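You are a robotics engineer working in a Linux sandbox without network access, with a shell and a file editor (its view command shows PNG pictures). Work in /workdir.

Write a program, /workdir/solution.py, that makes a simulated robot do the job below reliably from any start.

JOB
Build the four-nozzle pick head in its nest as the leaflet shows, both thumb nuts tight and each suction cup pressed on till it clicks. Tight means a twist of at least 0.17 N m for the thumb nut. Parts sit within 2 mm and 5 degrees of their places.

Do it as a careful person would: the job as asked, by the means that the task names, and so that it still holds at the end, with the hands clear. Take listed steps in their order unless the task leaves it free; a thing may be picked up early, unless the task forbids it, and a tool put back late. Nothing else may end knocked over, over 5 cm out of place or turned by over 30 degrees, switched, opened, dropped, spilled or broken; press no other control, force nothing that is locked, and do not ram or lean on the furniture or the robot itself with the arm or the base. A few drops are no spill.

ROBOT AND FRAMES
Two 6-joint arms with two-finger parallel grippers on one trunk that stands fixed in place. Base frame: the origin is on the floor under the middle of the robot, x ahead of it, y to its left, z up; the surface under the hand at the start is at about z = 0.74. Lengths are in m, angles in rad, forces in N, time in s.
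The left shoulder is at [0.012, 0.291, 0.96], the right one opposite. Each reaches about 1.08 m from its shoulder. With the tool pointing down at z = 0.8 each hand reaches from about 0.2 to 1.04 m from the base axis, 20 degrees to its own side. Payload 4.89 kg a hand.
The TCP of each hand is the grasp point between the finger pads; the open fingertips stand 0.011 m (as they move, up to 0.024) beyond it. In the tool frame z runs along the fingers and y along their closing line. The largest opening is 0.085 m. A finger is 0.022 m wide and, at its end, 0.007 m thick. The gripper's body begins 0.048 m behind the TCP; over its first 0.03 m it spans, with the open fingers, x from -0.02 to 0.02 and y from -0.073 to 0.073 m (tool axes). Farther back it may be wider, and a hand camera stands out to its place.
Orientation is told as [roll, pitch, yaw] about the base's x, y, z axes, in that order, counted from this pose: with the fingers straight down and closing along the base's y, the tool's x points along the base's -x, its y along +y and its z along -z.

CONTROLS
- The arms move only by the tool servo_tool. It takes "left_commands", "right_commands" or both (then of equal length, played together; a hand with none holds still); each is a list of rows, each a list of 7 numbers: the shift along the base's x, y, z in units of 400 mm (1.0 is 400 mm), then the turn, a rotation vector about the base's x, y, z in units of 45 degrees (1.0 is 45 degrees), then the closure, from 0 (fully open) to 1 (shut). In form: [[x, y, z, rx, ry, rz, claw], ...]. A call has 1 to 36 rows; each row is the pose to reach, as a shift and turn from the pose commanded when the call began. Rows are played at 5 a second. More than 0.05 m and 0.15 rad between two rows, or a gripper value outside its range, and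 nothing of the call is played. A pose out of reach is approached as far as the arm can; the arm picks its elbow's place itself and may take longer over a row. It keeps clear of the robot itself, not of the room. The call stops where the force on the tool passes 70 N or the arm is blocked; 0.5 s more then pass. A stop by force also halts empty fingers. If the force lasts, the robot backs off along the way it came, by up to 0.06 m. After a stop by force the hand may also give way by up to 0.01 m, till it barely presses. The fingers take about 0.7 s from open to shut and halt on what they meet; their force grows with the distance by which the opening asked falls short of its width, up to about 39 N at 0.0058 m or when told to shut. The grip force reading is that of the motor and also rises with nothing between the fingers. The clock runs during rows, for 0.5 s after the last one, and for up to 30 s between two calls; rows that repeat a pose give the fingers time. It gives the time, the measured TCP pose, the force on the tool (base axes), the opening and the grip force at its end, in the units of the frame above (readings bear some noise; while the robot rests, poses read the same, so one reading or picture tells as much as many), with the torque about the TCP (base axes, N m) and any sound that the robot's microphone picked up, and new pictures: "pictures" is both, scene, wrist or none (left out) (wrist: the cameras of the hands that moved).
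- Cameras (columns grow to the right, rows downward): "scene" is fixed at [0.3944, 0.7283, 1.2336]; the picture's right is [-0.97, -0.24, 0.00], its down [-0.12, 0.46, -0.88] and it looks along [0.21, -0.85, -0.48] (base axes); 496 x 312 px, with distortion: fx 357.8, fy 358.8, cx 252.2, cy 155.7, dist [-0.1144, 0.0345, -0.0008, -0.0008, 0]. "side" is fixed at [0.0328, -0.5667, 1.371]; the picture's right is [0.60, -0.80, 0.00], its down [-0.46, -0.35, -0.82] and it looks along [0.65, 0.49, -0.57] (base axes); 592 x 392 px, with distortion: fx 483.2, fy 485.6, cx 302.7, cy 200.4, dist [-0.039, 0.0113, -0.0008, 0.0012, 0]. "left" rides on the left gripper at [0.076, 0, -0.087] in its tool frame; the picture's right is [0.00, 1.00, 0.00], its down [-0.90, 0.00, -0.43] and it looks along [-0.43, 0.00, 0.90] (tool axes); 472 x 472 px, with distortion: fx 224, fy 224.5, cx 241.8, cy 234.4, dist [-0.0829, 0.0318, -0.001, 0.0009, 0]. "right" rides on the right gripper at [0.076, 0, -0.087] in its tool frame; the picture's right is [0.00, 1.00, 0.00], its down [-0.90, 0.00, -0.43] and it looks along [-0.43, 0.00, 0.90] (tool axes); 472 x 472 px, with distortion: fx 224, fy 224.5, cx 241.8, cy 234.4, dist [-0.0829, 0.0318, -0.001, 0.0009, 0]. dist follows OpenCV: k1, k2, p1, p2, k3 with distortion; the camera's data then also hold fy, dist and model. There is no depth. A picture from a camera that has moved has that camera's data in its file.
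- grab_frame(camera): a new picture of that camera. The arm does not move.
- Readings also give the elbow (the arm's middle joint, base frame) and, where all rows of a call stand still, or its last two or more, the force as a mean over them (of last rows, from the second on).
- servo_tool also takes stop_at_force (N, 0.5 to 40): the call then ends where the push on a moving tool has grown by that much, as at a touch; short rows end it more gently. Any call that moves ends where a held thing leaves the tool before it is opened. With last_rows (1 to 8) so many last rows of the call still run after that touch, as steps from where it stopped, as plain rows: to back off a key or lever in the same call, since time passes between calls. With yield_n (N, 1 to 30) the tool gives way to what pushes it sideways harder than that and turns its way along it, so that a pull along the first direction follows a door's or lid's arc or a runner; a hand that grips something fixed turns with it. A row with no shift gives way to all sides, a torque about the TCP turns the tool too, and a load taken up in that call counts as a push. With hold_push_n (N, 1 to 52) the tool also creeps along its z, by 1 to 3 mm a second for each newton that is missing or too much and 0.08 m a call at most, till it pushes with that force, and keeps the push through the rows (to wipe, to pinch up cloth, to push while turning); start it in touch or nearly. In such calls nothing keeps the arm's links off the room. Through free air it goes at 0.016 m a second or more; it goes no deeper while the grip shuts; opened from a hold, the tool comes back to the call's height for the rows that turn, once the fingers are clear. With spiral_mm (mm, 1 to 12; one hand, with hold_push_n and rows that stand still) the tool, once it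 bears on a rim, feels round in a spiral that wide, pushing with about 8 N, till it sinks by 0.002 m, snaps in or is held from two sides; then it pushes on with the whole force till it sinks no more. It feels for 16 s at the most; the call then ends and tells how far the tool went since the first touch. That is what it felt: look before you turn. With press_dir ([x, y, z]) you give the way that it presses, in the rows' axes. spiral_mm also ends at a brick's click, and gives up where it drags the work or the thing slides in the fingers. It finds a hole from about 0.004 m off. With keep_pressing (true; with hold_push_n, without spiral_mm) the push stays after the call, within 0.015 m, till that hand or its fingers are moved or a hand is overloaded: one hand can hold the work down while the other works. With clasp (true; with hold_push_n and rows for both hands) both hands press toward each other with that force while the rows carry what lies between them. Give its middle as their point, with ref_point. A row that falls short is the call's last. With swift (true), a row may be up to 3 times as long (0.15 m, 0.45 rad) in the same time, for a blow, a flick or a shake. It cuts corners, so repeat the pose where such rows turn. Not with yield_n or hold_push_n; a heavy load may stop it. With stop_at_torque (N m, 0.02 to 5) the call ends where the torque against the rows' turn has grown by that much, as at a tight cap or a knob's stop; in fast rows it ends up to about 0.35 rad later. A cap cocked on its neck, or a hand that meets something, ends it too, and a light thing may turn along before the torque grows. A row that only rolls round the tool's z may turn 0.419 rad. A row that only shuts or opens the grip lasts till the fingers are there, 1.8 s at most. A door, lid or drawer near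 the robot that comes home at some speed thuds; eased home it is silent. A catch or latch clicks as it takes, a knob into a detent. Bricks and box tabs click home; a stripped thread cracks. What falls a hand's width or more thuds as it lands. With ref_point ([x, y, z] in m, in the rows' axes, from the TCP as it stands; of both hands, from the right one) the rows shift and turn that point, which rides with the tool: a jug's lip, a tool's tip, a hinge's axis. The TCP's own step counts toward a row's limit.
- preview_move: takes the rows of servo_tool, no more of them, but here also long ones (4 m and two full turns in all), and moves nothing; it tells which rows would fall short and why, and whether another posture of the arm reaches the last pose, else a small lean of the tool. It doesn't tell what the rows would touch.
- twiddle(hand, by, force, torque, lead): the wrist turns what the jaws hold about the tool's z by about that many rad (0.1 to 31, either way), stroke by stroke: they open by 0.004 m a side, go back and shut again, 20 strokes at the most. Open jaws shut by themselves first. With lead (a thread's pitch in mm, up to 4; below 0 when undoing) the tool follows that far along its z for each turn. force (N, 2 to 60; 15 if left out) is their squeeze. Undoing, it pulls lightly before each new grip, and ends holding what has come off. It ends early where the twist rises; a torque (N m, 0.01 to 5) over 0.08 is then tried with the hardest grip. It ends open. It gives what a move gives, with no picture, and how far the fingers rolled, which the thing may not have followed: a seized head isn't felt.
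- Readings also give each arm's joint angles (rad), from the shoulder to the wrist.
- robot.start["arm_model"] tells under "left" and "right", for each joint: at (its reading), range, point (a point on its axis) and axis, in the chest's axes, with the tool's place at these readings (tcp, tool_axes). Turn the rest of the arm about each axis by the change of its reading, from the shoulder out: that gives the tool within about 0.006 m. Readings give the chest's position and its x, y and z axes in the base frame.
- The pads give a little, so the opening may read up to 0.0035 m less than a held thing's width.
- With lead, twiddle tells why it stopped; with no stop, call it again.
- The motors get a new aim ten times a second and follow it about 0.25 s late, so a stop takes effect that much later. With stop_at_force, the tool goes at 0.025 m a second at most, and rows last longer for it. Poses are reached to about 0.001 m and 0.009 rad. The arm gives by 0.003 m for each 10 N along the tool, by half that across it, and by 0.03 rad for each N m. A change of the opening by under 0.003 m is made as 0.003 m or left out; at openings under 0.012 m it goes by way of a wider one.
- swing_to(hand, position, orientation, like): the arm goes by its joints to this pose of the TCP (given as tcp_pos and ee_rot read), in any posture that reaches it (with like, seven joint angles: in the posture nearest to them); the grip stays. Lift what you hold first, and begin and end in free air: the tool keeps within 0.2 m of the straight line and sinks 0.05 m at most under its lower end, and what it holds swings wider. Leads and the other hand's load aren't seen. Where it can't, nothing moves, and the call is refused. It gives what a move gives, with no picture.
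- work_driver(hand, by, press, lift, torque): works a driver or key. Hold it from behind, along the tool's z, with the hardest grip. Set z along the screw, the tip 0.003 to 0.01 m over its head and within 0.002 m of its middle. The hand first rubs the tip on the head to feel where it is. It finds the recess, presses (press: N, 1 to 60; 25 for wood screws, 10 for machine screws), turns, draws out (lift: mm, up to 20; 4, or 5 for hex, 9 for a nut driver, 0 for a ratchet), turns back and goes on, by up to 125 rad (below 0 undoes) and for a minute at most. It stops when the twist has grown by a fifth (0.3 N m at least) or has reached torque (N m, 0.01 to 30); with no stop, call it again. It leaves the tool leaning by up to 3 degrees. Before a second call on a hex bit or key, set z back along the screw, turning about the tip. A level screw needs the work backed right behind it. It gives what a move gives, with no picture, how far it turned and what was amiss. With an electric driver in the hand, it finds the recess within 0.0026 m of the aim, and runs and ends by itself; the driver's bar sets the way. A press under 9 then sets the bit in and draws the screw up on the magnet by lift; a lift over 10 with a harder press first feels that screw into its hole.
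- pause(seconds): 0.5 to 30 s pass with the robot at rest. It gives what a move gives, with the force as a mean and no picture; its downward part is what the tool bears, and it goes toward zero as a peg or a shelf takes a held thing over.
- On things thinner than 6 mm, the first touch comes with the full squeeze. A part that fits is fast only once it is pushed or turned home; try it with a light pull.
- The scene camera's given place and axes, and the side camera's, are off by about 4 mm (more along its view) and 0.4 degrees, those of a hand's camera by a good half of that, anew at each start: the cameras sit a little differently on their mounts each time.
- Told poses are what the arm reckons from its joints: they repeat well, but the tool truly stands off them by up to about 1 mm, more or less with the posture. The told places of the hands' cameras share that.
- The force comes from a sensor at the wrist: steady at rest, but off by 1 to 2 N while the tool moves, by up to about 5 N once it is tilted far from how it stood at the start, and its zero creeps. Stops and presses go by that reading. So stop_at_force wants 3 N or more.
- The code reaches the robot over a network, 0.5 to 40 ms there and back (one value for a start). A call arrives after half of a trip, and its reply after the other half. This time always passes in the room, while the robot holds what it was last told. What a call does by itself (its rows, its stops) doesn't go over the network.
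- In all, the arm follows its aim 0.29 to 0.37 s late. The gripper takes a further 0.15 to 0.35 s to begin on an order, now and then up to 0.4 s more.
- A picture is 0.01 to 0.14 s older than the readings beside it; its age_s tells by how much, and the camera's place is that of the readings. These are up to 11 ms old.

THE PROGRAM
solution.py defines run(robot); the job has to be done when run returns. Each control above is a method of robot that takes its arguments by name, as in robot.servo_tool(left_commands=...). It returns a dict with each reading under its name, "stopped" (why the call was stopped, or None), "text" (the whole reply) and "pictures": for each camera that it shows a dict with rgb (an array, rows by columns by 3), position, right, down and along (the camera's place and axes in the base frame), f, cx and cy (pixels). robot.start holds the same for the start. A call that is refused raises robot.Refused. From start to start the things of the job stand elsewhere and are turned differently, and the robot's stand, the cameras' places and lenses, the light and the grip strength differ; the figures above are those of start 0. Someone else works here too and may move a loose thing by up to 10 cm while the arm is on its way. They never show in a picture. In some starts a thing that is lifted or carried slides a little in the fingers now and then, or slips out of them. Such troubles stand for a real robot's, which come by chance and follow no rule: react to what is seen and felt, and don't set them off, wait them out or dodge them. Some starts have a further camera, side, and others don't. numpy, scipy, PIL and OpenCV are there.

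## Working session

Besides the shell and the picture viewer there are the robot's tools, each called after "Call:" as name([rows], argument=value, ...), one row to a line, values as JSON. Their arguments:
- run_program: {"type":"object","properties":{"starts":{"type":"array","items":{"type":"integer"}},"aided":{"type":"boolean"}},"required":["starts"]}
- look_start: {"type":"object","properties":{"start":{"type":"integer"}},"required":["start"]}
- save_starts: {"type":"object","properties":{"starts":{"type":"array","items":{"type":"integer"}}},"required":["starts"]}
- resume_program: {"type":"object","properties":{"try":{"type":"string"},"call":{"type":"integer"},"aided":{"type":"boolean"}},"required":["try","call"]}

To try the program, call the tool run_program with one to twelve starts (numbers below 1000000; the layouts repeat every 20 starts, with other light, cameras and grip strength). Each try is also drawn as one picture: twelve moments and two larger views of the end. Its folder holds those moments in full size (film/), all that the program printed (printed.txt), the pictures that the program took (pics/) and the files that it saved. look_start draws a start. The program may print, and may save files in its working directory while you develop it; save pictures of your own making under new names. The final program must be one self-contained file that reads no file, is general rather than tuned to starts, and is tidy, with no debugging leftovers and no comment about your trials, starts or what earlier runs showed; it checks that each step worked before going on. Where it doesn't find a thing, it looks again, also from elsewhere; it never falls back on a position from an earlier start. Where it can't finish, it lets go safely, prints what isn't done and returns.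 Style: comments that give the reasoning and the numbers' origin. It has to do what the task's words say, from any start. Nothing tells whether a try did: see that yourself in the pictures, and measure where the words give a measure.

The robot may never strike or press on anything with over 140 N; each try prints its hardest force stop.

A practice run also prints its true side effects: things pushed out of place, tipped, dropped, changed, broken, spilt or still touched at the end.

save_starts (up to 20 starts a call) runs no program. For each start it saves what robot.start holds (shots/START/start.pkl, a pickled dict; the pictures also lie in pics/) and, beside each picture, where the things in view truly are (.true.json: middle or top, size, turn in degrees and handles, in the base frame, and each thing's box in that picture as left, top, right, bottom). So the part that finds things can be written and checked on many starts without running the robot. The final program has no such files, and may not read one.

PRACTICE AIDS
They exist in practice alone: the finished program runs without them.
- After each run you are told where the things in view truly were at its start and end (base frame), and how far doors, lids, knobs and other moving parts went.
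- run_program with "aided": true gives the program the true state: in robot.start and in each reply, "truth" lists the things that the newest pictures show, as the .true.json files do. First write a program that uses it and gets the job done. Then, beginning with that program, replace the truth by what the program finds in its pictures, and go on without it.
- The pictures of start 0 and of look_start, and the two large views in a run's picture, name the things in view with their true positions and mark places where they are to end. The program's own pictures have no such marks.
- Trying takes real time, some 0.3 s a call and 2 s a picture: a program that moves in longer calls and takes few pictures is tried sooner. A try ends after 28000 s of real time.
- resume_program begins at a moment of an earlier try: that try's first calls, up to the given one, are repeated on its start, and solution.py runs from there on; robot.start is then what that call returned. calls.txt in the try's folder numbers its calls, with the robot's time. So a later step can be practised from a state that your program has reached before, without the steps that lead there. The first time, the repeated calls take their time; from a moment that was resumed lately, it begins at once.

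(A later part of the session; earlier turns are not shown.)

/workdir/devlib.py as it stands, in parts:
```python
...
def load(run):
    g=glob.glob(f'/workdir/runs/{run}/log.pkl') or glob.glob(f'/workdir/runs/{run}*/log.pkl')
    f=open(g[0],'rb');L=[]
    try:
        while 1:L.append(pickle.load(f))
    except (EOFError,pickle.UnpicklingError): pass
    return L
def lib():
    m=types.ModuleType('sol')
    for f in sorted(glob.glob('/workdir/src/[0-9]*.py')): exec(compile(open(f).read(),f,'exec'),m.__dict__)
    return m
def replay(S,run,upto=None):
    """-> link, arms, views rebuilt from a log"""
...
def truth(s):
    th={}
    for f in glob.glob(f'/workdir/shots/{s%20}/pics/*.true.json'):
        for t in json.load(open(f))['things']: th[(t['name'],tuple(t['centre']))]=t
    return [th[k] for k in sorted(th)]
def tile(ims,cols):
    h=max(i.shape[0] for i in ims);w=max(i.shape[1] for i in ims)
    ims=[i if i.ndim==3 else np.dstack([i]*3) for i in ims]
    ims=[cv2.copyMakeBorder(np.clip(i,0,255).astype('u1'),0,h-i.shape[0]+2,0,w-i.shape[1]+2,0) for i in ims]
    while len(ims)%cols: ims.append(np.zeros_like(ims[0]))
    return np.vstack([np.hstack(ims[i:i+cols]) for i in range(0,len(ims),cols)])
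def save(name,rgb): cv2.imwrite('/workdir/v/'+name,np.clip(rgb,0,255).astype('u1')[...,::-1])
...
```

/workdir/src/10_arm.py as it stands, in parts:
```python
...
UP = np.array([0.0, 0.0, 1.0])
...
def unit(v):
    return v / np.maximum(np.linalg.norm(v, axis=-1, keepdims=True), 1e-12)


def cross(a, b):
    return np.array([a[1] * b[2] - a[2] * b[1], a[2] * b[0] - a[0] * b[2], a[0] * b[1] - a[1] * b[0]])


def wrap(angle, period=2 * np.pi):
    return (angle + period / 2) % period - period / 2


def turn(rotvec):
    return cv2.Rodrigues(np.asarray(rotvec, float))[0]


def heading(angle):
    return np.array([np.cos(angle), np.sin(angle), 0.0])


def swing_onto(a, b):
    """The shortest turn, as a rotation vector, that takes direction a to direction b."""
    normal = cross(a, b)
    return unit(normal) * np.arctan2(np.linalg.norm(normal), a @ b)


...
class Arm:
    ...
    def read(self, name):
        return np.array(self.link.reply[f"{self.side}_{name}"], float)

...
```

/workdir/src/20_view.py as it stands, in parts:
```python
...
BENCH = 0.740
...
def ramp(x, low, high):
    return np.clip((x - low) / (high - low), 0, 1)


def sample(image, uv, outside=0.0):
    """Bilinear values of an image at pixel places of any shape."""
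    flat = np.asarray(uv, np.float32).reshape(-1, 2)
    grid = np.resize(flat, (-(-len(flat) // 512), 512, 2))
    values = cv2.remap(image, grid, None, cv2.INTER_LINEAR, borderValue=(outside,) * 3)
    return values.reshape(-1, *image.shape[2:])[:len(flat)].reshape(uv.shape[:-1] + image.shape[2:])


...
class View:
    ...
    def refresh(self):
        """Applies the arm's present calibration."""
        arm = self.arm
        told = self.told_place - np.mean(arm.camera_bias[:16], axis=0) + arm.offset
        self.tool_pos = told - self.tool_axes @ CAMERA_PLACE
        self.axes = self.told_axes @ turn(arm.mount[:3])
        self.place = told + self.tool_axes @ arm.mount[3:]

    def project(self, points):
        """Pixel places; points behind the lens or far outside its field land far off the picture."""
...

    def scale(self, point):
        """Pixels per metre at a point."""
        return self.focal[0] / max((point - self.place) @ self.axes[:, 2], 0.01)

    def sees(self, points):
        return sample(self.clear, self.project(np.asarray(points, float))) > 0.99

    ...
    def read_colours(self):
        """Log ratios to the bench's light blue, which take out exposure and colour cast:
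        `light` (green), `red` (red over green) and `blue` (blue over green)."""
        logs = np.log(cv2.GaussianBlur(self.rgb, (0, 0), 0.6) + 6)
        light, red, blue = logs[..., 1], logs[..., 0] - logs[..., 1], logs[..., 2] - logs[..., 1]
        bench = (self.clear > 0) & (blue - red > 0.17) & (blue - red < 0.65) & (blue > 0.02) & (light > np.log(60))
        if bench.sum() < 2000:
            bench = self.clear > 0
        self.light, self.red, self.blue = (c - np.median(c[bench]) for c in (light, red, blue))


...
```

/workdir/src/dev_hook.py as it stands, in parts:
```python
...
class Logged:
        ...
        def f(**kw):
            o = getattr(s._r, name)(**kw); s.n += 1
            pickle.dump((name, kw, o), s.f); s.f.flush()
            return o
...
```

View /workdir/v/a.png

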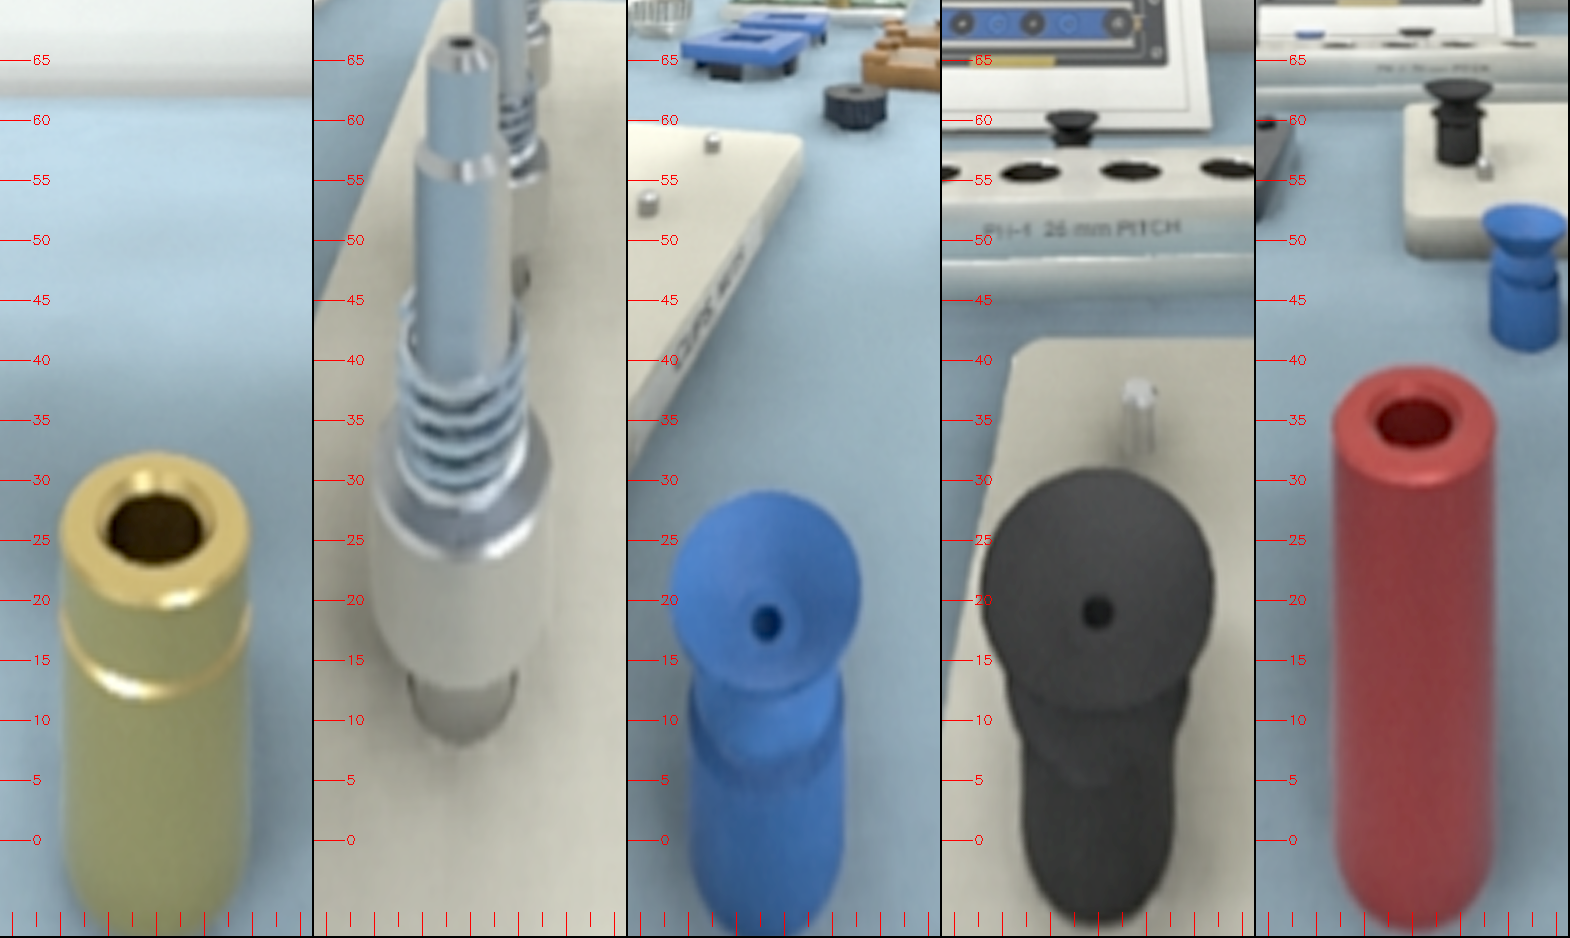

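```bash
cd /workdir && cat > src/30_things.py <<'EOF'


# ---------------------------------------------------------------- the things and their shapes
# All sizes were measured by fitting outlines to calibrated pictures. Tables are in mm.

# Weights on (light, red, blue) that are higher on a thing than on what lies round it.
BRIGHT, DARK, PALE = (1.0, 0.0, 0.0), (-1.0, 0.0, 0.0), (0.6, 1.5, -1.5)
RED, BRASS, BLUE = (0.0, 0.9, 0.0), (0.0, 0.2, -1.5), (-0.25, -0.9, 0.9)

PITCHES = np.array([-39.0, -13.0, 13.0, 39.0]) / 1000       # nozzle places 1 to 4 along the block
STUDS = np.array([-76.0, 76.0]) / 1000
RACK_HOLES = np.array([[x, 25.0, 4.0] for x in (-63, -21, 21, 63)]) / 1000

# Round parts: tint, bore radius at the foot and at the top, convex pieces as (height, radius) rings.
ROUND = {
    "bush": (BRASS, (4.0, 4.0), [[(0.5, 7.9), (25.5, 7.9)]]),
    "sleeve": (RED, (3.3, 3.3), [[(0.5, 7.0), (33.5, 7.0)]]),
    "nut": (DARK, (3.0, 3.0), [[(0.0, 11.0), (10.0, 11.0)]]),
    "black cup": (DARK, (0.0, 0.0), [[(0.3, 6.3), (12.0, 6.3)], [(11.5, 6.0), (13.5, 7.6), (21.0, 9.9)]]),
    "blue cup": (BLUE, (0.0, 0.0), [[(0.3, 6.3), (12.0, 6.3)], [(13.5, 5.5), (21.0, 7.9)]]),
    "shaft": (PALE, (0.0, 0.0), [[(0.5, 4.0), (58.0, 4.0), (65.5, 3.0)], [(21.0, 7.5), (30.5, 7.5)],
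                                 [(31.0, 5.5), (43.0, 5.5)]]),
}
HEIGHT = {"bush": 0.026, "sleeve": 0.034, "nut": 0.010, "black cup": 0.021, "blue cup": 0.021, "shaft": 0.066,
          "block": 0.024, "bar": 0.008}
RING = np.array([heading(a) for a in np.arange(32) * np.pi / 16])


def rectangle(x0, x1, y0, y1, z, skip, tint, side=0):
    """Edge points about 7 mm apart, as rows: place, outward direction, tint, side. `side` says
    where the camera has to be for the edge to stand out: 1 inside, -1 outside, 0 anywhere."""
    corners = np.array([[x0, y0, z], [x1, y0, z], [x1, y1, z], [x0, y1, z]], float)
    rows = []
    for a, b in zip(corners, np.roll(corners, -1, 0)):
        length, along = np.linalg.norm(b - a), unit(b - a)
        for s in np.linspace(skip, length - skip, int(length / 7) + 2):
            rows.append([*(a + s * along) / 1000, *cross(along, UP), *tint, side])
    return rows


def circles(xs, y, z, radius, tint):
    return [[*np.array([x, y / 1000, z / 1000]) + out * radius / 1000, *out, *tint, 0] for x in xs for out in RING[::2]]


# Flat things: x along, z up from the foot. The nest's origin is the middle of its pocket, and its
# yellow label lies toward -y. The leaflet's origin is the middle of its lower edge.
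EDGES = {kind: np.array(rows) for kind, rows in {
    "nest": rectangle(-112, 112, -34, 30, 9.3, 8, DARK, 1) + rectangle(-86.3, 86.3, -17.5, 17.5, 16, 3, DARK, -1)
    + rectangle(-30.2, 30.2, -33.1, -25.8, 10.6, 1.5, BRASS),
    "block": rectangle(-86, 86, -17, 17, 24, 3, BRIGHT) + circles(PITCHES, 0, 24, 8.0, DARK),
    "bar": rectangle(-86, 86, -13, 13, 8, 5, BLUE, 1) + circles(PITCHES, 0, 8, 4.3, DARK) + circles(STUDS, 0, 8, 3.3, DARK),
    "rack": rectangle(-80, 80, -50, 50, 10, 8, PALE, 1),
    "shaft rack": rectangle(-80, 80, -50, 50, 16, 8, PALE, 1),
}.items()}

# Upright solids: middle x, y, half lengths, corner radius, top.
SOLIDS = {kind: np.array(rows, float) / 1000 for kind, rows in {
    "nest": [(0, -2, 108, 28, 4, 10), (0, 21.5, 94, 4, 0, 16), (0, -21.5, 94, 4, 0, 16), (90, 0, 4, 25, 0, 16),
             (-90, 0, 4, 25, 0, 16)] + [(x, y, 0, 0, 3.5, 13) for x in (-103, 103) for y in (-25, 21)],
    "block": [(0, 0, 86, 17, 0, 24), (0, 0, 93, 5, 0, 17), (-76, 0, 0, 0, 3, 74), (76, 0, 0, 0, 3, 74)],
    "bar": [(0, 0, 83, 10, 3, 8)],
    "rack": [(0, 0, 75, 45, 5, 10)] + [(x, y, 0, 0, 2.5, 15) for x in (-63, -21, 21, 63) for y in (-25, 25)],
    "shaft rack": [(0, 0, 75, 45, 5, 16)] + [(x, -25, 0, 0, 3.5, 21) for x in (-63, -21, 21, 63)],
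}.items()}


def distance_to(solids, points):
    """Distance from each point to the nearest solid, below zero inside. A solid is a row
    (x, y, yaw, half length, half width, corner radius, top) and reaches down to the bench."""
    if not len(solids):
        return np.full(points.shape[:-1], 1.0)
    x, y, yaw, half_length, half_width, radius, top = solids.T
    dx, dy = points[..., 0, None] - x, points[..., 1, None] - y
    a = np.abs(dx * np.cos(yaw) + dy * np.sin(yaw)) - half_length
    b = np.abs(dy * np.cos(yaw) - dx * np.sin(yaw)) - half_width
    beside = np.hypot(np.maximum(a, 0), np.maximum(b, 0)) + np.minimum(np.maximum(a, b), 0) - radius
    above = points[..., 2, None] - top
    return np.min(np.hypot(np.maximum(beside, 0), np.maximum(above, 0)) + np.minimum(np.maximum(beside, above), 0), -1)


def solids_near(things, point, radius):
    solids = np.vstack([np.zeros((0, 7))] + [thing.solids() for thing in things])
    reach = radius + np.hypot(solids[:, 3], solids[:, 4]) + solids[:, 5]
    return solids[np.hypot(*(solids[:, :2] - point[:2]).T) < reach]


def along_axis(axis):
    return turn(swing_onto(UP, axis)) if axis[2] > -0.999 else np.diag([1.0, -1.0, -1.0])


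class Thing:
    """A part or fixture: `pos` is the middle of its foot, and the z of `axes` points to its top."""

    def __init__(self, kind, pos, axes=np.eye(3)):
        self.kind, self.pos, self.axes = kind, np.array(pos, float), np.array(axes, float)
        self.round = kind in ROUND
        self.fitted = False                 # built into the pick head
        self.score = 0.0

    yaw = property(lambda self: np.arctan2(self.axes[1, 0], self.axes[0, 0]))
    axis = property(lambda self: self.axes[:, 2])
    middle = property(lambda self: self.pos + self.axis * HEIGHT.get(self.kind, 0.02) / 2)
    upright = property(lambda self: self.axis[2] > 0.9)
    lying = property(lambda self: abs(self.axis[2]) < 0.9)

    def copy(self):
        return Thing(self.kind, self.pos, self.axes)

    def world(self, local):
        return self.pos + np.asarray(local) @ self.axes.T

    def local(self, points):
        return (points - self.pos) @ self.axes

    def pieces(self):
        return [np.array(piece) / 1000 for piece in ROUND[self.kind][2]]

    def solids(self):
        if not self.round:
            return np.array([[*self.world([x, y, 0])[:2], self.yaw, a, b, r, self.pos[2] + top]
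                             for x, y, a, b, r, top in SOLIDS[self.kind]])
        rows = []
        for piece in self.pieces():
            ends, radius = self.world(piece[[0, -1], :1] * UP), piece[:, 1].max()
            run = ends[1] - ends[0]
            shape = (np.hypot(*run[:2]) / 2, radius, 0, ends[:, 2].max() + radius) if self.lying \
                else (0, 0, radius, ends[:, 2].max())
            rows.append([*ends.mean(0)[:2], np.arctan2(run[1], run[0]), *shape])
        return np.array(rows)

    def hulls(self):
        """The corner points of a round part's convex pieces."""
        return [self.world(np.vstack([h * UP + r * RING for h, r in piece])) for piece in self.pieces()]

    def outline(self, view):
        """The edges that a view should show: points, their outward normals in the picture, tints."""
        if not self.round:
            rows = EDGES[self.kind]
            points, out = self.world(rows[:, :3]), rows[:, 3:6] @ self.axes.T
            keep = rows[:, 9] * np.sum((view.place - points) * out, 1) <= 0
            return points[keep], view.normals(points[keep], out[keep], self.axis), rows[keep, 6:9]
        tint, bores, _ = ROUND[self.kind]
        parts = []
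        for corners in self.hulls():
            uv = view.project(corners)
            order = cv2.convexHull(uv.astype(np.float32), returnPoints=False)[:, 0]
            order = np.append(order, order[0])
            steps = np.diff(uv[order], axis=0)
            normals = unit(steps[:, ::-1] * [1, -1])
            run = np.append(0, np.cumsum(np.hypot(*steps.T)))
            at = np.interp(np.linspace(0, run[-1], 40, endpoint=False), run, np.arange(len(run)))
            i, rest = at.astype(int), at[:, None] % 1
            parts.append((corners[order[i]] * (1 - rest) + corners[order[i + 1]] * rest, normals[i],
                          uv[order[:-1]], normals))
        points, normals = [], []
        for part in parts:
            uv, keep = view.project(part[0]), np.ones(40, bool)
            for other in parts:
                if other is not part:
                    keep &= np.max(np.sum((uv[:, None] - other[2]) * other[3], -1), 1) > -0.1
            points.append(part[0][keep])
            normals.append(part[1][keep])
        tints = [tint] * sum(map(len, points))
        facing = unit(view.place - self.middle) @ self.axis
        if abs(facing) > 0.55 and bores[int(facing > 0)]:
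            out = RING[::2] @ self.axes.T
            depth = HEIGHT[self.kind] - 0.0005 if facing > 0 else 0.0005
            points.append(self.pos + self.axis * depth + out * bores[int(facing > 0)] / 1000)
            normals.append(view.normals(points[-1], out, self.axis))
            tints += [DARK] * len(out)
        return np.vstack(points), np.vstack(normals), np.array(tints)
EOF
cat > src/40_fit.py <<'EOF'


# ---------------------------------------------------------------- fitting outlines to pictures

def visible_outline(thing, view, others):
    """The outline less what the hand, the picture's border or the solids `others` hide."""
    points, normals, tints = thing.outline(view)
    keep = view.sees(points)
    if len(others) and keep.any():
        rays = points[:, None] + unit(view.place - points)[:, None] * np.arange(0.002, 0.06, 0.004)[:, None]
        keep &= distance_to(others, rays).min(1) > -0.0005
    return points[keep], normals[keep], tints[keep]


def find_edges(view, points, normals, tints, reach):
    """Looks `reach` pixels either way along each normal for the sharpest step in colour that has
    the right sign. Returns how far out it lies and whether there is one."""
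    steps = np.arange(-np.ceil(2 * reach) - 2.5, np.ceil(2 * reach) + 3) / 2
    lines = view.project(points)[:, None] + steps[:, None] * normals[:, None]
    lines = lines + np.array([-0.8, 0, 0.8])[:, None, None, None] * (normals[:, ::-1] * [1, -1])[:, None]
    rgb, logs = sample(view.rgb, lines).mean(0), sample(view.logs, lines).mean(0)
    slope = np.linalg.norm(rgb[:, 3:] - rgb[:, :-3], axis=2)
    fall = np.sum((logs[:, :-3] - logs[:, 3:]) * tints[:, None], 2)
    places = (steps[3:] + steps[:-3]) / 2
    peak = (slope[:, 1:-1] >= slope[:, :-2]) & (slope[:, 1:-1] >= slope[:, 2:]) & (fall[:, 1:-1] > 0.05)
    merit = peak * np.sqrt(np.abs(slope * fall))[:, 1:-1] / (1 + (places[1:-1] / (reach + 1)) ** 2)
    k, i = np.arange(len(points)), merit.argmax(1) + 1
    a, b, c = slope[k, i - 1], slope[k, i], slope[k, i + 1]
    return places[i] + 0.25 * (a - c) / np.minimum(a - 2 * b + c, -1e-6), merit.max(1) > 0


def measure(thing, view, others, reach):
    """For the edges found: points, pixels per metre of their shift along x, y and z, and misses in
    pixels; and the number of edges looked for."""
    points, normals, tints = visible_outline(thing, view, others)
    if not len(points):
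        return points, points, np.zeros(0), 0
    miss, found = find_edges(view, points, normals, tints, reach)
    moved = view.project(points[:, None] + np.vstack([np.zeros(3), np.eye(3)]) * 1e-4)
    gain = np.sum((moved[:, 1:] - moved[:, :1]) * normals[:, None], 2) / 1e-4
    return points[found], gain[found], miss[found], len(points)


def agreement(thing, views, others):
    """The share of the outline on which the pictures show an edge, and the number of points tried."""
    hits = count = 0
    for view in views:
        _, _, miss, tried = measure(thing, view, others, 2)
        slack = 0.5 + 0.0003 * view.scale(thing.middle)     # edge noise plus the arm's own error
        hits, count = hits + np.exp(-0.5 * (miss / slack) ** 2).sum(), count + tried
    return hits / max(count, 1), count


def solve(rows, misses, spread, start, scale):
    """Least squares with Cauchy weights; `spread` and `start` are each unknown's prior width and
    its present distance from the prior's middle."""
    step = np.zeros(len(spread))
    for _ in range(6):
        weighted = rows / (1 + ((misses - rows @ step) / scale) ** 2)[:, None]
        step = np.linalg.solve(weighted.T @ rows + np.diag(spread ** -2.0), weighted.T @ misses - start / spread ** 2)
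    return step


def nudge(thing, step):
    """Shifts a thing by step[:3] and turns it about its middle by step[3:]."""
    middle, rotation = thing.middle, turn(step[3:])
    thing.pos = middle + step[:3] + rotation @ (thing.pos - middle)
    thing.axes = rotation @ thing.axes


FLAT = np.eye(6)[[0, 1, 5]] * [[0.01], [0.01], [0.2]]       # the ways a thing may move, and how far
SLIDE = FLAT[:2]
RISE = np.eye(6)[[2]] * 0.005


def refine(thing, views, others, ways, reaches=(3, 2, 1.5)):
    """Moves a thing along `ways` till its outline lies on the edges in the pictures."""
    for reach in reaches:
        found = [measure(thing, view, others, reach) for view in views]
        points, gain, miss = (np.concatenate([f[i] for f in found]) for i in range(3))
        if len(miss) < 8:
            break
        rows = np.hstack([gain, np.cross(points - thing.middle, gain)]) @ ways.T
        nudge(thing, solve(rows, miss, np.ones(len(ways)), 0, 0.3 + reach / 5) @ ways)
    return thing


def calibrate(arms, things, views):
    """Fits the flat things, both camera mounts and both arms' offsets together. The priors are the
    errors that the robot's description gives: 0.25 degrees and 2.5 mm a mount, 1 mm an arm."""
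    spread = np.concatenate([np.repeat([0.004, 0.0025, 0.0005], 3)] * 2 + [np.ones(3 * len(things))])
    for reach in (6, 4, 3, 2, 1.5, 1.5):
        rows, misses = [], []
        for k, thing in enumerate(things):
            others = solids_near([t for t in things if t is not thing], thing.pos, 0.15)
            for view in views:
                if np.linalg.norm(view.place - thing.pos) < 0.42:
                    points, gain, miss, _ = measure(thing, view, others, reach)
                    row, a = np.zeros((len(miss), len(spread))), 9 * arms.index(view.arm)
                    row[:, a:a + 9] = -np.hstack([np.cross(points - view.place, gain) @ view.axes,
                                                  gain @ view.tool_axes, gain])
                    row[:, 18 + 3 * k:21 + 3 * k] = np.hstack([gain, np.cross(points - thing.middle, gain)]) @ FLAT.T
                    rows.append(row)
                    misses.append(miss)
        start = np.concatenate([np.append(arm.mount, arm.offset) for arm in arms] + [np.zeros(3 * len(things))])
        # The edges of one picture share its pose error, so the priors count threefold against them.
        step = solve(np.vstack(rows), np.concatenate(misses), spread / 3, start, 0.3 + reach / 5)
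        for i, arm in enumerate(arms):
            arm.mount, arm.offset = arm.mount + step[9 * i:9 * i + 6], arm.offset + step[9 * i + 6:9 * i + 9]
        for k, thing in enumerate(things):
            nudge(thing, step[18 + 3 * k:21 + 3 * k] @ FLAT)
        for view in views:
            view.refresh()
EOF
python3 - <<'EOF'
import re
p='/workdir/src/20_view.py'; s=open(p).read()
s=s.replace('''    def scale(self, point):''','''    def normals(self, points, out, up):
        """Outward normals, in the picture, of edges that run square to `out` and `up`."""
        uv = self.project(points)
        normals = unit(self.project(points + 1e-4 * np.cross(up, out)) - uv)[:, ::-1] * [1, -1]
        return normals * np.sign(np.sum((self.project(points + 1e-4 * out) - uv) * normals, 1))[:, None]

    def scale(self, point):''')
s=s.replace('''        self.light, self.red, self.blue = (c - np.median(c[bench]) for c in (light, red, blue))''','''        self.logs = np.dstack([c - np.median(c[bench]) for c in (light, red, blue)])''')
s=s.replace('''    flat = np.asarray(uv, np.float32).reshape(-1, 2)
    grid = np.resize(flat, (-(-len(flat) // 512), 512, 2))''','''    flat = np.asarray(uv, np.float32).reshape(-1, 2)
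    grid = np.resize(flat, (len(flat) // 256 + 1, 256, 2))''')
open(p,'w').write(s)
EOF
cat > src/50_find.py <<'EOF'


# ---------------------------------------------------------------- finding things

CELL = 0.002


class Mosaic:
    """The colours on a level plane, blended from the views; those from straight above count most."""

    def __init__(self, views, height, low, high, sharp=12):
        self.low = np.array(low, float)
        x, y = np.meshgrid(np.arange(low[0], high[0], CELL), np.arange(low[1], high[1], CELL), indexing="ij")
        self.points = np.stack([x, y, np.full_like(x, height)], -1)
        total, weight = np.zeros(x.shape + (3,), np.float32), np.zeros(x.shape, np.float32)
        for view in views:
            uv = view.project(self.points)
            share = sample(view.clear, uv) * unit(view.place - self.points)[..., 2] ** sharp
            total += share[..., None] * sample(view.logs, uv)
            weight += share
        self.seen = weight > 0.5 ** sharp
        self.logs = self.seen[..., None] * total / np.maximum(weight, 1e-9)[..., None]

    def best_match(self, image, shape, yaws):
        """Where a shape, a function of its own x and y that gives weights, fits an image best:
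        score, place and yaw."""
        x, y = np.meshgrid(*[np.arange(-112, 113) * CELL] * 2, indexing="ij")
        best = (-np.inf, None, 0.0)
        for yaw in yaws:
            kernel = shape(x * np.cos(yaw) + y * np.sin(yaw), y * np.cos(yaw) - x * np.sin(yaw))
            scores = cv2.filter2D(image.astype(np.float32), -1, kernel.astype(np.float32), borderType=cv2.BORDER_CONSTANT)
            if scores.max() > best[0]:
                best = (scores.max(), self.points[np.unravel_index(scores.argmax(), scores.shape)], yaw)
        return best[0], np.append(best[1][:2], BENCH), best[2]


def framed(half_length, half_width, frame=0.008):
    """Weights for a rectangle that stands out from a frame round it; a perfect match scores 1."""
    def shape(x, y):
        out = np.maximum(np.abs(x) - half_length, np.abs(y) - half_width)
        inside, border, ring = out < 0, (out < 0) & (out > -frame), (out > 0) & (out < frame)
        return 0.5 * inside / inside.sum() + 0.5 * border / border.sum() - ring / ring.sum()
    return shape


def shades(logs):
    """Soft masks for the colours of the job. In these logs the racks read (0.2, 0.2, -0.2), the bar
    (-0.4, -0.35, 0.45) and the nest (-1, 0.15, -0.1); shadows change the light but not the colour."""
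    light, red, blue = np.moveaxis(logs, -1, 0)
    return {DARK: ramp(-light, 0.3, 0.8) * ramp(red - blue, -0.15, 0.05) * ramp(-red, -0.7, -0.45) * ramp(blue, -0.5, -0.3),
            PALE: ramp(red - blue, 0.1, 0.26) * ramp(light, -0.6, -0.3) * ramp(blue, -0.5, -0.35),
            BLUE: ramp(blue - red, 0.15, 0.55),
            RED: ramp(red, 0.45, 0.9) * ramp(red + blue, 0.2, 0.5),
            BRASS: ramp(-blue, 0.28, 0.55) * ramp(-red - blue, -0.2, 0.05)}


FLAT_LOOKS = {"nest": (DARK, 0.112, 0.032, 0.010), "rack": (PALE, 0.080, 0.050, 0.012),
              "block": (PALE, 0.087, 0.017, 0.022), "bar": (BLUE, 0.086, 0.013, 0.008)}


def find_flat(kind, views, low, high, known):
    """The best place for a flat thing within an area, apart from the things already known."""
    tint, half_length, half_width, height = FLAT_LOOKS[kind]
    mosaic = Mosaic(views, BENCH + height, low, high)
    taken = distance_to(solids_near([t for t in known if not t.round], mosaic.points[0, 0], 2.0),
                        mosaic.points * [1, 1, 0]) < 0.002
    score, place, yaw = mosaic.best_match(shades(mosaic.logs)[tint] * ~taken, framed(half_length, half_width),
                                          np.radians(np.arange(-180, 0, 3)))
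    thing = Thing(kind, place, turn(UP * yaw))
    thing.score = score
    return thing
EOF
cat > t1.py <<'EOF'
from devlib import *
import time,sys
S=lib(); out={}
for s in (0,1,2,3,4,5,6,8,11,14,15,16):
    link,arms,views=replay(S,f'006_start{s}'); t0=time.time()
    nest=S.find_flat('nest',views[:2],(0.4,-0.4),(0.9,0.4),[]); c=nest.pos
    lo,hi=(c[0]-0.36,-0.52),(c[0]+0.195,0.5); known=[]
    for k in('nest','rack','rack','block','bar'): known.append(S.find_flat(k,views[:18],lo,hi,known))
    known[0].pos=known[0].world([0,0.002,0])
    r=max(known[1:3],key=lambda t:t.pos[1]); r.kind='shaft rack'
    t1=time.time(); before=[k.pos.copy() for k in known]
    A=list(arms.values()); S.calibrate(A,known,views)
    print(s,'%.1f %.1f'%(t1-t0,time.time()-t1),[(k.kind[:2],round(float(k.score),2),round(S.agreement(k,views,[])[0],2).item(),round(np.linalg.norm(k.pos-b)*1000,1).item()) for k,b in zip(known,before)])
    print('   ',*[np.r_[a.mount,a.offset].round(4)*1000 for a in A])
    for t in truth(s):
        for k in known:
            if t['name'].endswith(k.kind): print('    ',k.kind,((k.pos-t['centre'])[:2]*1000).round(1),round(np.degrees(S.wrap(k.yaw-np.radians(t['yaw']),np.pi)),1),end='')
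    print('  z',[round((S.refine(k.copy(),views,[],np.vstack([S.FLAT,S.RISE])).pos[2]-.74)*1000,2).item() for k in known])
    out[s]=([(k.kind,k.pos,k.axes) for k in known],[(a.mount,a.offset) for a in A])
pickle.dump(out,open('v/cal.pkl','wb'))
EOF
python3 t1.py
```

```text
0 6.8 1.0 [('ne', 0.67, 0.85, 2.3), ('ra', 0.74, 0.83, 3.9), ('sh', 0.65, 0.6, 1.2), ('bl', 0.84, 0.88, 4.3), ('ba', 0.76, 0.85, 3.0)]
    [ 0.7  0.6 -1.8 -0.7  0.4  1.4 -0.1 -0.   0. ] [-2.4  3.1  0.7 -1.8  1.7  0.8  0.1  0.  -0.1]
     bar [ 0.3 -0.1] -0.2     block [-0.4 -0.5] 0.5  z [-0.11, 0.34, 1.52, -0.08, -0.09]
1 7.2 1.0 [('ne', 0.7, 0.77, 2.1), ('ra', 0.69, 0.76, 2.4), ('sh', 0.67, 0.64, 3.4), ('bl', 0.8, 0.85, 1.9), ('ba', 0.86, 0.85, 2.9)]
    [ 1.   1.4 -2.1 -3.1 -0.6  3.3  0.   0.3  0. ] [ 0.1  1.3  1.8 -1.6 -1.2  1.6 -0.  -0.3 -0. ]
     bar [-0.1  0. ] 0.1     block [-0.2 -0.7] -0.2  z [-0.24, 0.23, 2.05, 0.08, -0.14]
2 6.9 1.0 [('ne', 0.7, 0.82, 4.1), ('ra', 0.76, 0.85, 3.7), ('sh', 0.7, 0.69, 6.2), ('bl', 0.86, 0.92, 1.9), ('ba', 0.87, 0.92, 2.5)]
    [-2.8 -0.   2.8 -2.1  1.1  1.5  0.   0.   0.2] [-0.4  1.4  1.2 -0.6  2.3  4.1 -0.  -0.  -0.3]
     bar [0.1 0.3] 0.0     block [ 0.6 -0.2] 0.0  z [-0.01, 0.07, 1.83, 0.03, -0.16]
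3 7.4 0.8 [('ne', 0.67, 0.79, 2.4), ('ra', 0.72, 0.84, 0.7), ('sh', 0.69, 0.53, 2.1), ('bl', 0.85, 0.86, 2.0), ('ba', 0.87, 0.83, 1.5)]
    [ 0.9  1.2  3.3  1.  -0.  -1.3  0.3  0.1  0.6] [ 0.5 -2.  -0.2 -1.8  1.4  3.9 -0.3 -0.1 -0. ]
     bar [-0.5 -0.7] -0.0     block [-0.   0.1] 0.3  z [-0.11, 0.16, 2.64, -0.15, -0.07]
4 6.9 0.9 [('ne', 0.67, 0.83, 0.9), ('ra', 0.74, 0.84, 3.5), ('sh', 0.74, 0.66, 1.7), ('bl', 0.84, 0.89, 2.3), ('ba', 0.84, 0.92, 3.0)]
    [ 0.9 -1.3  0.1 -1.9 -0.4 -0.8 -0.2  0.1  0. ] [-2.6  3.4 -2.8 -2.2 -0.5  2.4  0.2 -0.1  0.1]
     bar [-0.5  0.5] -0.5     block [ 0.1 -0. ] 0.4  z [-0.1, 0.38, 1.97, -0.03, -0.05]
5 5.9 0.7 [('ne', 0.7, 0.86, 3.1), ('ra', 0.72, 0.8, 3.7), ('sh', 0.69, 0.59, 1.8), ('bl', 0.86, 0.92, 2.3), ('ba', 0.91, 0.96, 3.3)]
    [ 0.2 -0.7 -2.7 -2.4  1.1  3.8 -0.1 -0.  -0.1] [-0.3  0.4  0.5 -3.  -1.2  2.4  0.1  0.   0.1]
     bar [0.2 0.3] -0.2     block [0.3 0.7] 0.5  z [-0.05, 0.1, 2.16, -0.1, -0.01]
6 7.1 0.9 [('ne', 0.7, 0.86, 3.4), ('sh', 0.71, 0.65, 2.1), ('ra', 0.69, 0.86, 0.8), ('bl', 0.87, 0.92, 4.0), ('ba', 0.82, 0.93, 4.7)]
    [ 1.6  0.4 -1.6  3.  -0.4 -2.7 -0.1 -0.1  0. ] [-0.6 -1.5  0.6  0.1 -1.5  4.   0.1  0.1 -0.2]
     bar [0.3 0.2] -0.5     block [0.4 0.3] -0.4  z [-0.06, 2.07, 0.18, -0.02, -0.14]
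8 7.2 1.0 [('ne', 0.76, 0.89, 1.3), ('ra', 0.78, 0.85, 6.8), ('sh', 0.68, 0.68, 2.4), ('bl', 0.87, 0.92, 4.8), ('ba', 0.82, 0.86, 3.2)]
    [-1.8 -5.4 -0.2 -1.3  1.6  2.3  0.6  0.   0.2] [-2.6 -3.3  0.6 -2.8 -0.7 -3.1 -0.6 -0.   0.1]
     bar [ 0.8 -0.4] -0.3     block [ 0.6 -0.2] -0.2  z [-0.08, -0.24, 1.84, -0.27, -0.03]
11 8.0 0.8 [('ne', 0.66, 0.86, 1.1), ('ra', 0.79, 0.86, 2.9), ('sh', 0.72, 0.68, 3.1), ('bl', 0.83, 0.91, 2.8), ('ba', 0.86, 0.95, 1.3)]
    [ 0.7  0.5  3.8 -0.8 -1.5  2.7 -0.3 -0.5 -0.1] [-3.2  1.6  2.7 -0.5 -0.2 -4.9  0.3  0.5  0.4]
     bar [-0.7 -0.1] 0.2     block [0.2 0.7] -0.4  z [-0.1, 0.18, 1.85, -0.16, -0.03]
14 10.3 1.0 [('ne', 0.68, 0.86, 5.3), ('ra', 0.74, 0.86, 1.2), ('sh', 0.66, 0.62, 5.6), ('bl', 0.89, 0.91, 1.9), ('ba', 0.89, 0.92, 5.0)]
    [ 0.3  2.4 -0.9  3.9  2.4 -3.2 -0.2  0.6  0. ] [-3.1 -1.  -1.4  1.3  0.8 -0.8  0.2 -0.6  0.1]
     bar [ 0.4 -0.4] -0.3     block [ 0.1 -0.4] 0.4  z [-0.0, 0.18, 1.62, -0.04, -0.08]
15 9.1 1.1 [('ne', 0.6, 0.81, 1.6), ('ra', 0.72, 0.84, 5.5), ('sh', 0.7, 0.72, 2.3), ('bl', 0.85, 0.92, 0.2), ('ba', 0.84, 0.93, 3.4)]
    [-0.3 -2.4  1.1 -0.3 -0.9 -0.4 -0.2 -0.2  0.1] [-3.2 -0.2 -1.  -0.6  2.6 -1.5  0.2  0.2  0.4]
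     bar [-0.8 -0.8] 0.1     block [-1.1 -0.2] 0.3  z [-0.28, -0.01, 1.31, -0.47, 0.39]
16 7.7 0.9 [('ne', 0.57, 0.8, 3.4), ('sh', 0.72, 0.66, 2.7), ('ra', 0.68, 0.85, 1.2), ('bl', 0.86, 0.89, 1.7), ('ba', 0.81, 0.87, 2.0)]
    [ 1.1  3.  -0.   2.8 -0.2 -0.5  0.2  0.1 -0.2] [ 0.1  0.2  5.5 -0.3 -0.3 -7.9 -0.2 -0.1  0.6]
     bar [ 0.1 -0.3] -0.5     block [ 0.1 -0.6] 0.2  z [-0.11, 1.67, 0.22, -0.32, -0.14]
```

```bash
cd /workdir && sed -i 's/rectangle(-80, 80, -50, 50, 16, 8, PALE, 1)/rectangle(-80, 80, -50, 50, 18, 8, PALE, 1)/' src/30_things.py && cat >> devlib.py <<'EOF'
def scene(S,s):
    link,arms,views=replay(S,f'006_start{s}'); th,cal=pickle.load(open('/workdir/v/cal.pkl','rb'))[s]
    for a,(m,o) in zip(arms.values(),cal): a.mount,a.offset=m,o
    for v in views: v.refresh()
    return link,arms,views,[S.Thing(*t) for t in th]
def crop(S,v,c,h=0.03,n=200,things=()):
    u=v.project(c); k=v.scale(c)*h*2/n
    M=np.array([[k,0,u[0]-k*n/2],[0,k,u[1]-k*n/2]])
    im=cv2.warpAffine(v.rgb,M,(n,n),flags=cv2.INTER_CUBIC|cv2.WARP_INVERSE_MAP); im=np.clip(im*150/np.median(v.rgb[...,1][v.clear>0]),0,255).astype('u1').copy()
    for t in things:
        for p in (v.project(t.outline(v)[0])-u)/k+n/2: cv2.circle(im,(int(p[0]*16),int(p[1]*16)),12,(0,255,0),-1,cv2.LINE_AA,4)
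    return im
EOF
cat > t2.py <<'EOF'
from devlib import *
import collections
S=lib(); R=collections.defaultdict(list); ims=[]
for s in (0,2,4,5,6,8,11,14,16):
    link,arms,views,known=scene(S,s)
    S.calibrate(list(arms.values()),known,views)
    for k in known:
        for v in views:
            if np.linalg.norm(v.place-k.pos)>0.36: continue
            P,g,m,n=S.measure(k,v,[],2.5); L=k.local(P); E=S.EDGES[k.kind]
            for p,gg,mm in zip(L,g,m):
                e=E[np.argmin(np.linalg.norm(E[:,:3]-p,axis=1))]; o=k.axes@e[3:6]
                key=(k.kind,round(e[2]*1000,1),'c%d'%(abs(e[0])>0.06) if tuple(e[6:9])==S.DARK and k.kind!='nest' else tuple(e[3:5].round().astype(int).tolist()))
                R[key].append(mm/(gg@o)*1000)
    if s in(2,5):
      for k in known[1:3]:
        for z in (0.005,):
          X,Y=np.meshgrid(np.arange(-.09,.09,.00025),np.arange(.06,-.06,-.00025)); P=k.world(np.stack([X,Y,X*0+(0.018 if 'sh' in k.kind else 0.01)+0.004],-1))
          v=min([v for v in views if v.sees(k.pos)],key=lambda v:np.linalg.norm((v.place-k.pos)[:2])); im=S.sample(v.rgb,v.project(P)).astype('u1').copy()
          for x in(-63,-21,21,63):
              for y in(-25,25): cv2.drawMarker(im,(int((x+90)*4),int((60-y)*4)),(255,0,0),0,30)
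          ims.append(im)
    if 1:
        k=[k for k in known if 'sh' in k.kind][0]; print([(k.local(np.array(t['centre']))[:2]*1000).round(1).tolist() for t in truth(s) if 'shaft' in t['name']])
for k in sorted(R,key=str): print(k,len(R[k]),round(np.median(R[k]),2),end=' | ')
save('a.png',tile(ims,2))
EOF
python3 t2.py
```

```text
[[-67.5, 26.4], [-25.2, 26.1], [16.1, 25.9], [58.4, 25.5]]
[[-58.4, 26.1], [-17.4, 25.9], [24.6, 25.7], [66.6, 26.4]]
[[58.8, 25.9], [16.8, 26.0], [-25.2, 26.0], [-67.2, 26.1]]
[[66.9, 25.5], [25.3, 26.4], [-16.8, 25.9], [-59.3, 26.3]]
[[-66.6, 25.7], [-24.5, 26.4], [17.6, 26.1], [59.6, 25.8]]
[[66.6, 26.0], [24.5, 25.4], [-17.6, 25.8], [-58.7, 26.3]]
[[67.8, 26.5], [25.5, 26.3], [-16.8, 26.1], [-58.2, 27.1]]
[[-58.8, 25.2], [-17.0, 25.5], [24.8, 25.7], [66.5, 26.0]]
[[58.8, 25.7], [16.8, 25.7], [-25.2, 25.7], [-67.2, 25.6]]
('bar', np.float64(8.0), 'c0') 3211 0.02 | ('bar', np.float64(8.0), 'c1') 1870 -0.04 | ('bar', np.float64(8.0), (-1, 0)) 145 -0.17 | ('bar', np.float64(8.0), (0, -1)) 789 -0.11 | ('bar', np.float64(8.0), (0, 1)) 577 -0.09 | ('bar', np.float64(8.0), (1, 0)) 149 -0.16 | ('block', np.float64(24.0), 'c0') 5613 -0.13 | ('block', np.float64(24.0), (-1, 0)) 481 0.02 | ('block', np.float64(24.0), (0, -1)) 2390 -0.05 | ('block', np.float64(24.0), (0, 1)) 1962 0.07 | ('block', np.float64(24.0), (1, 0)) 405 0.12 | ('nest', np.float64(10.6), (-1, 0)) 330 0.03 | ('nest', np.float64(10.6), (0, -1)) 1087 -0.01 | ('nest', np.float64(10.6), (0, 1)) 1079 -0.04 | ('nest', np.float64(10.6), (1, 0)) 330 0.07 | ('nest', np.float64(16.0), (-1, 0)) 142 0.13 | ('nest', np.float64(16.0), (0, -1)) 1806 0.03 | ('nest', np.float64(16.0), (0, 1)) 718 0.08 | ('nest', np.float64(16.0), (1, 0)) 124 0.48 | ('nest', np.float64(9.3), (-1, 0)) 1037 0.01 | ('nest',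 np.float64(9.3), (0, -1)) 1590 -0.04 | ('nest', np.float64(9.3), (0, 1)) 2877 -0.01 | ('nest', np.float64(9.3), (1, 0)) 1122 -0.02 | ('rack', np.float64(10.0), (-1, 0)) 178 -0.04 | ('rack', np.float64(10.0), (0, -1)) 556 0.09 | ('rack', np.float64(10.0), (0, 1)) 1409 0.06 | ('rack', np.float64(10.0), (1, 0)) 235 0.02 | ('shaft rack', np.float64(18.0), (-1, 0)) 193 0.08 | ('shaft rack', np.float64(18.0), (0, -1)) 457 0.03 | ('shaft rack', np.float64(18.0), (0, 1)) 1066 -0.01 | ('shaft rack', np.float64(18.0), (1, 0)) 195 -0.04 | 
```

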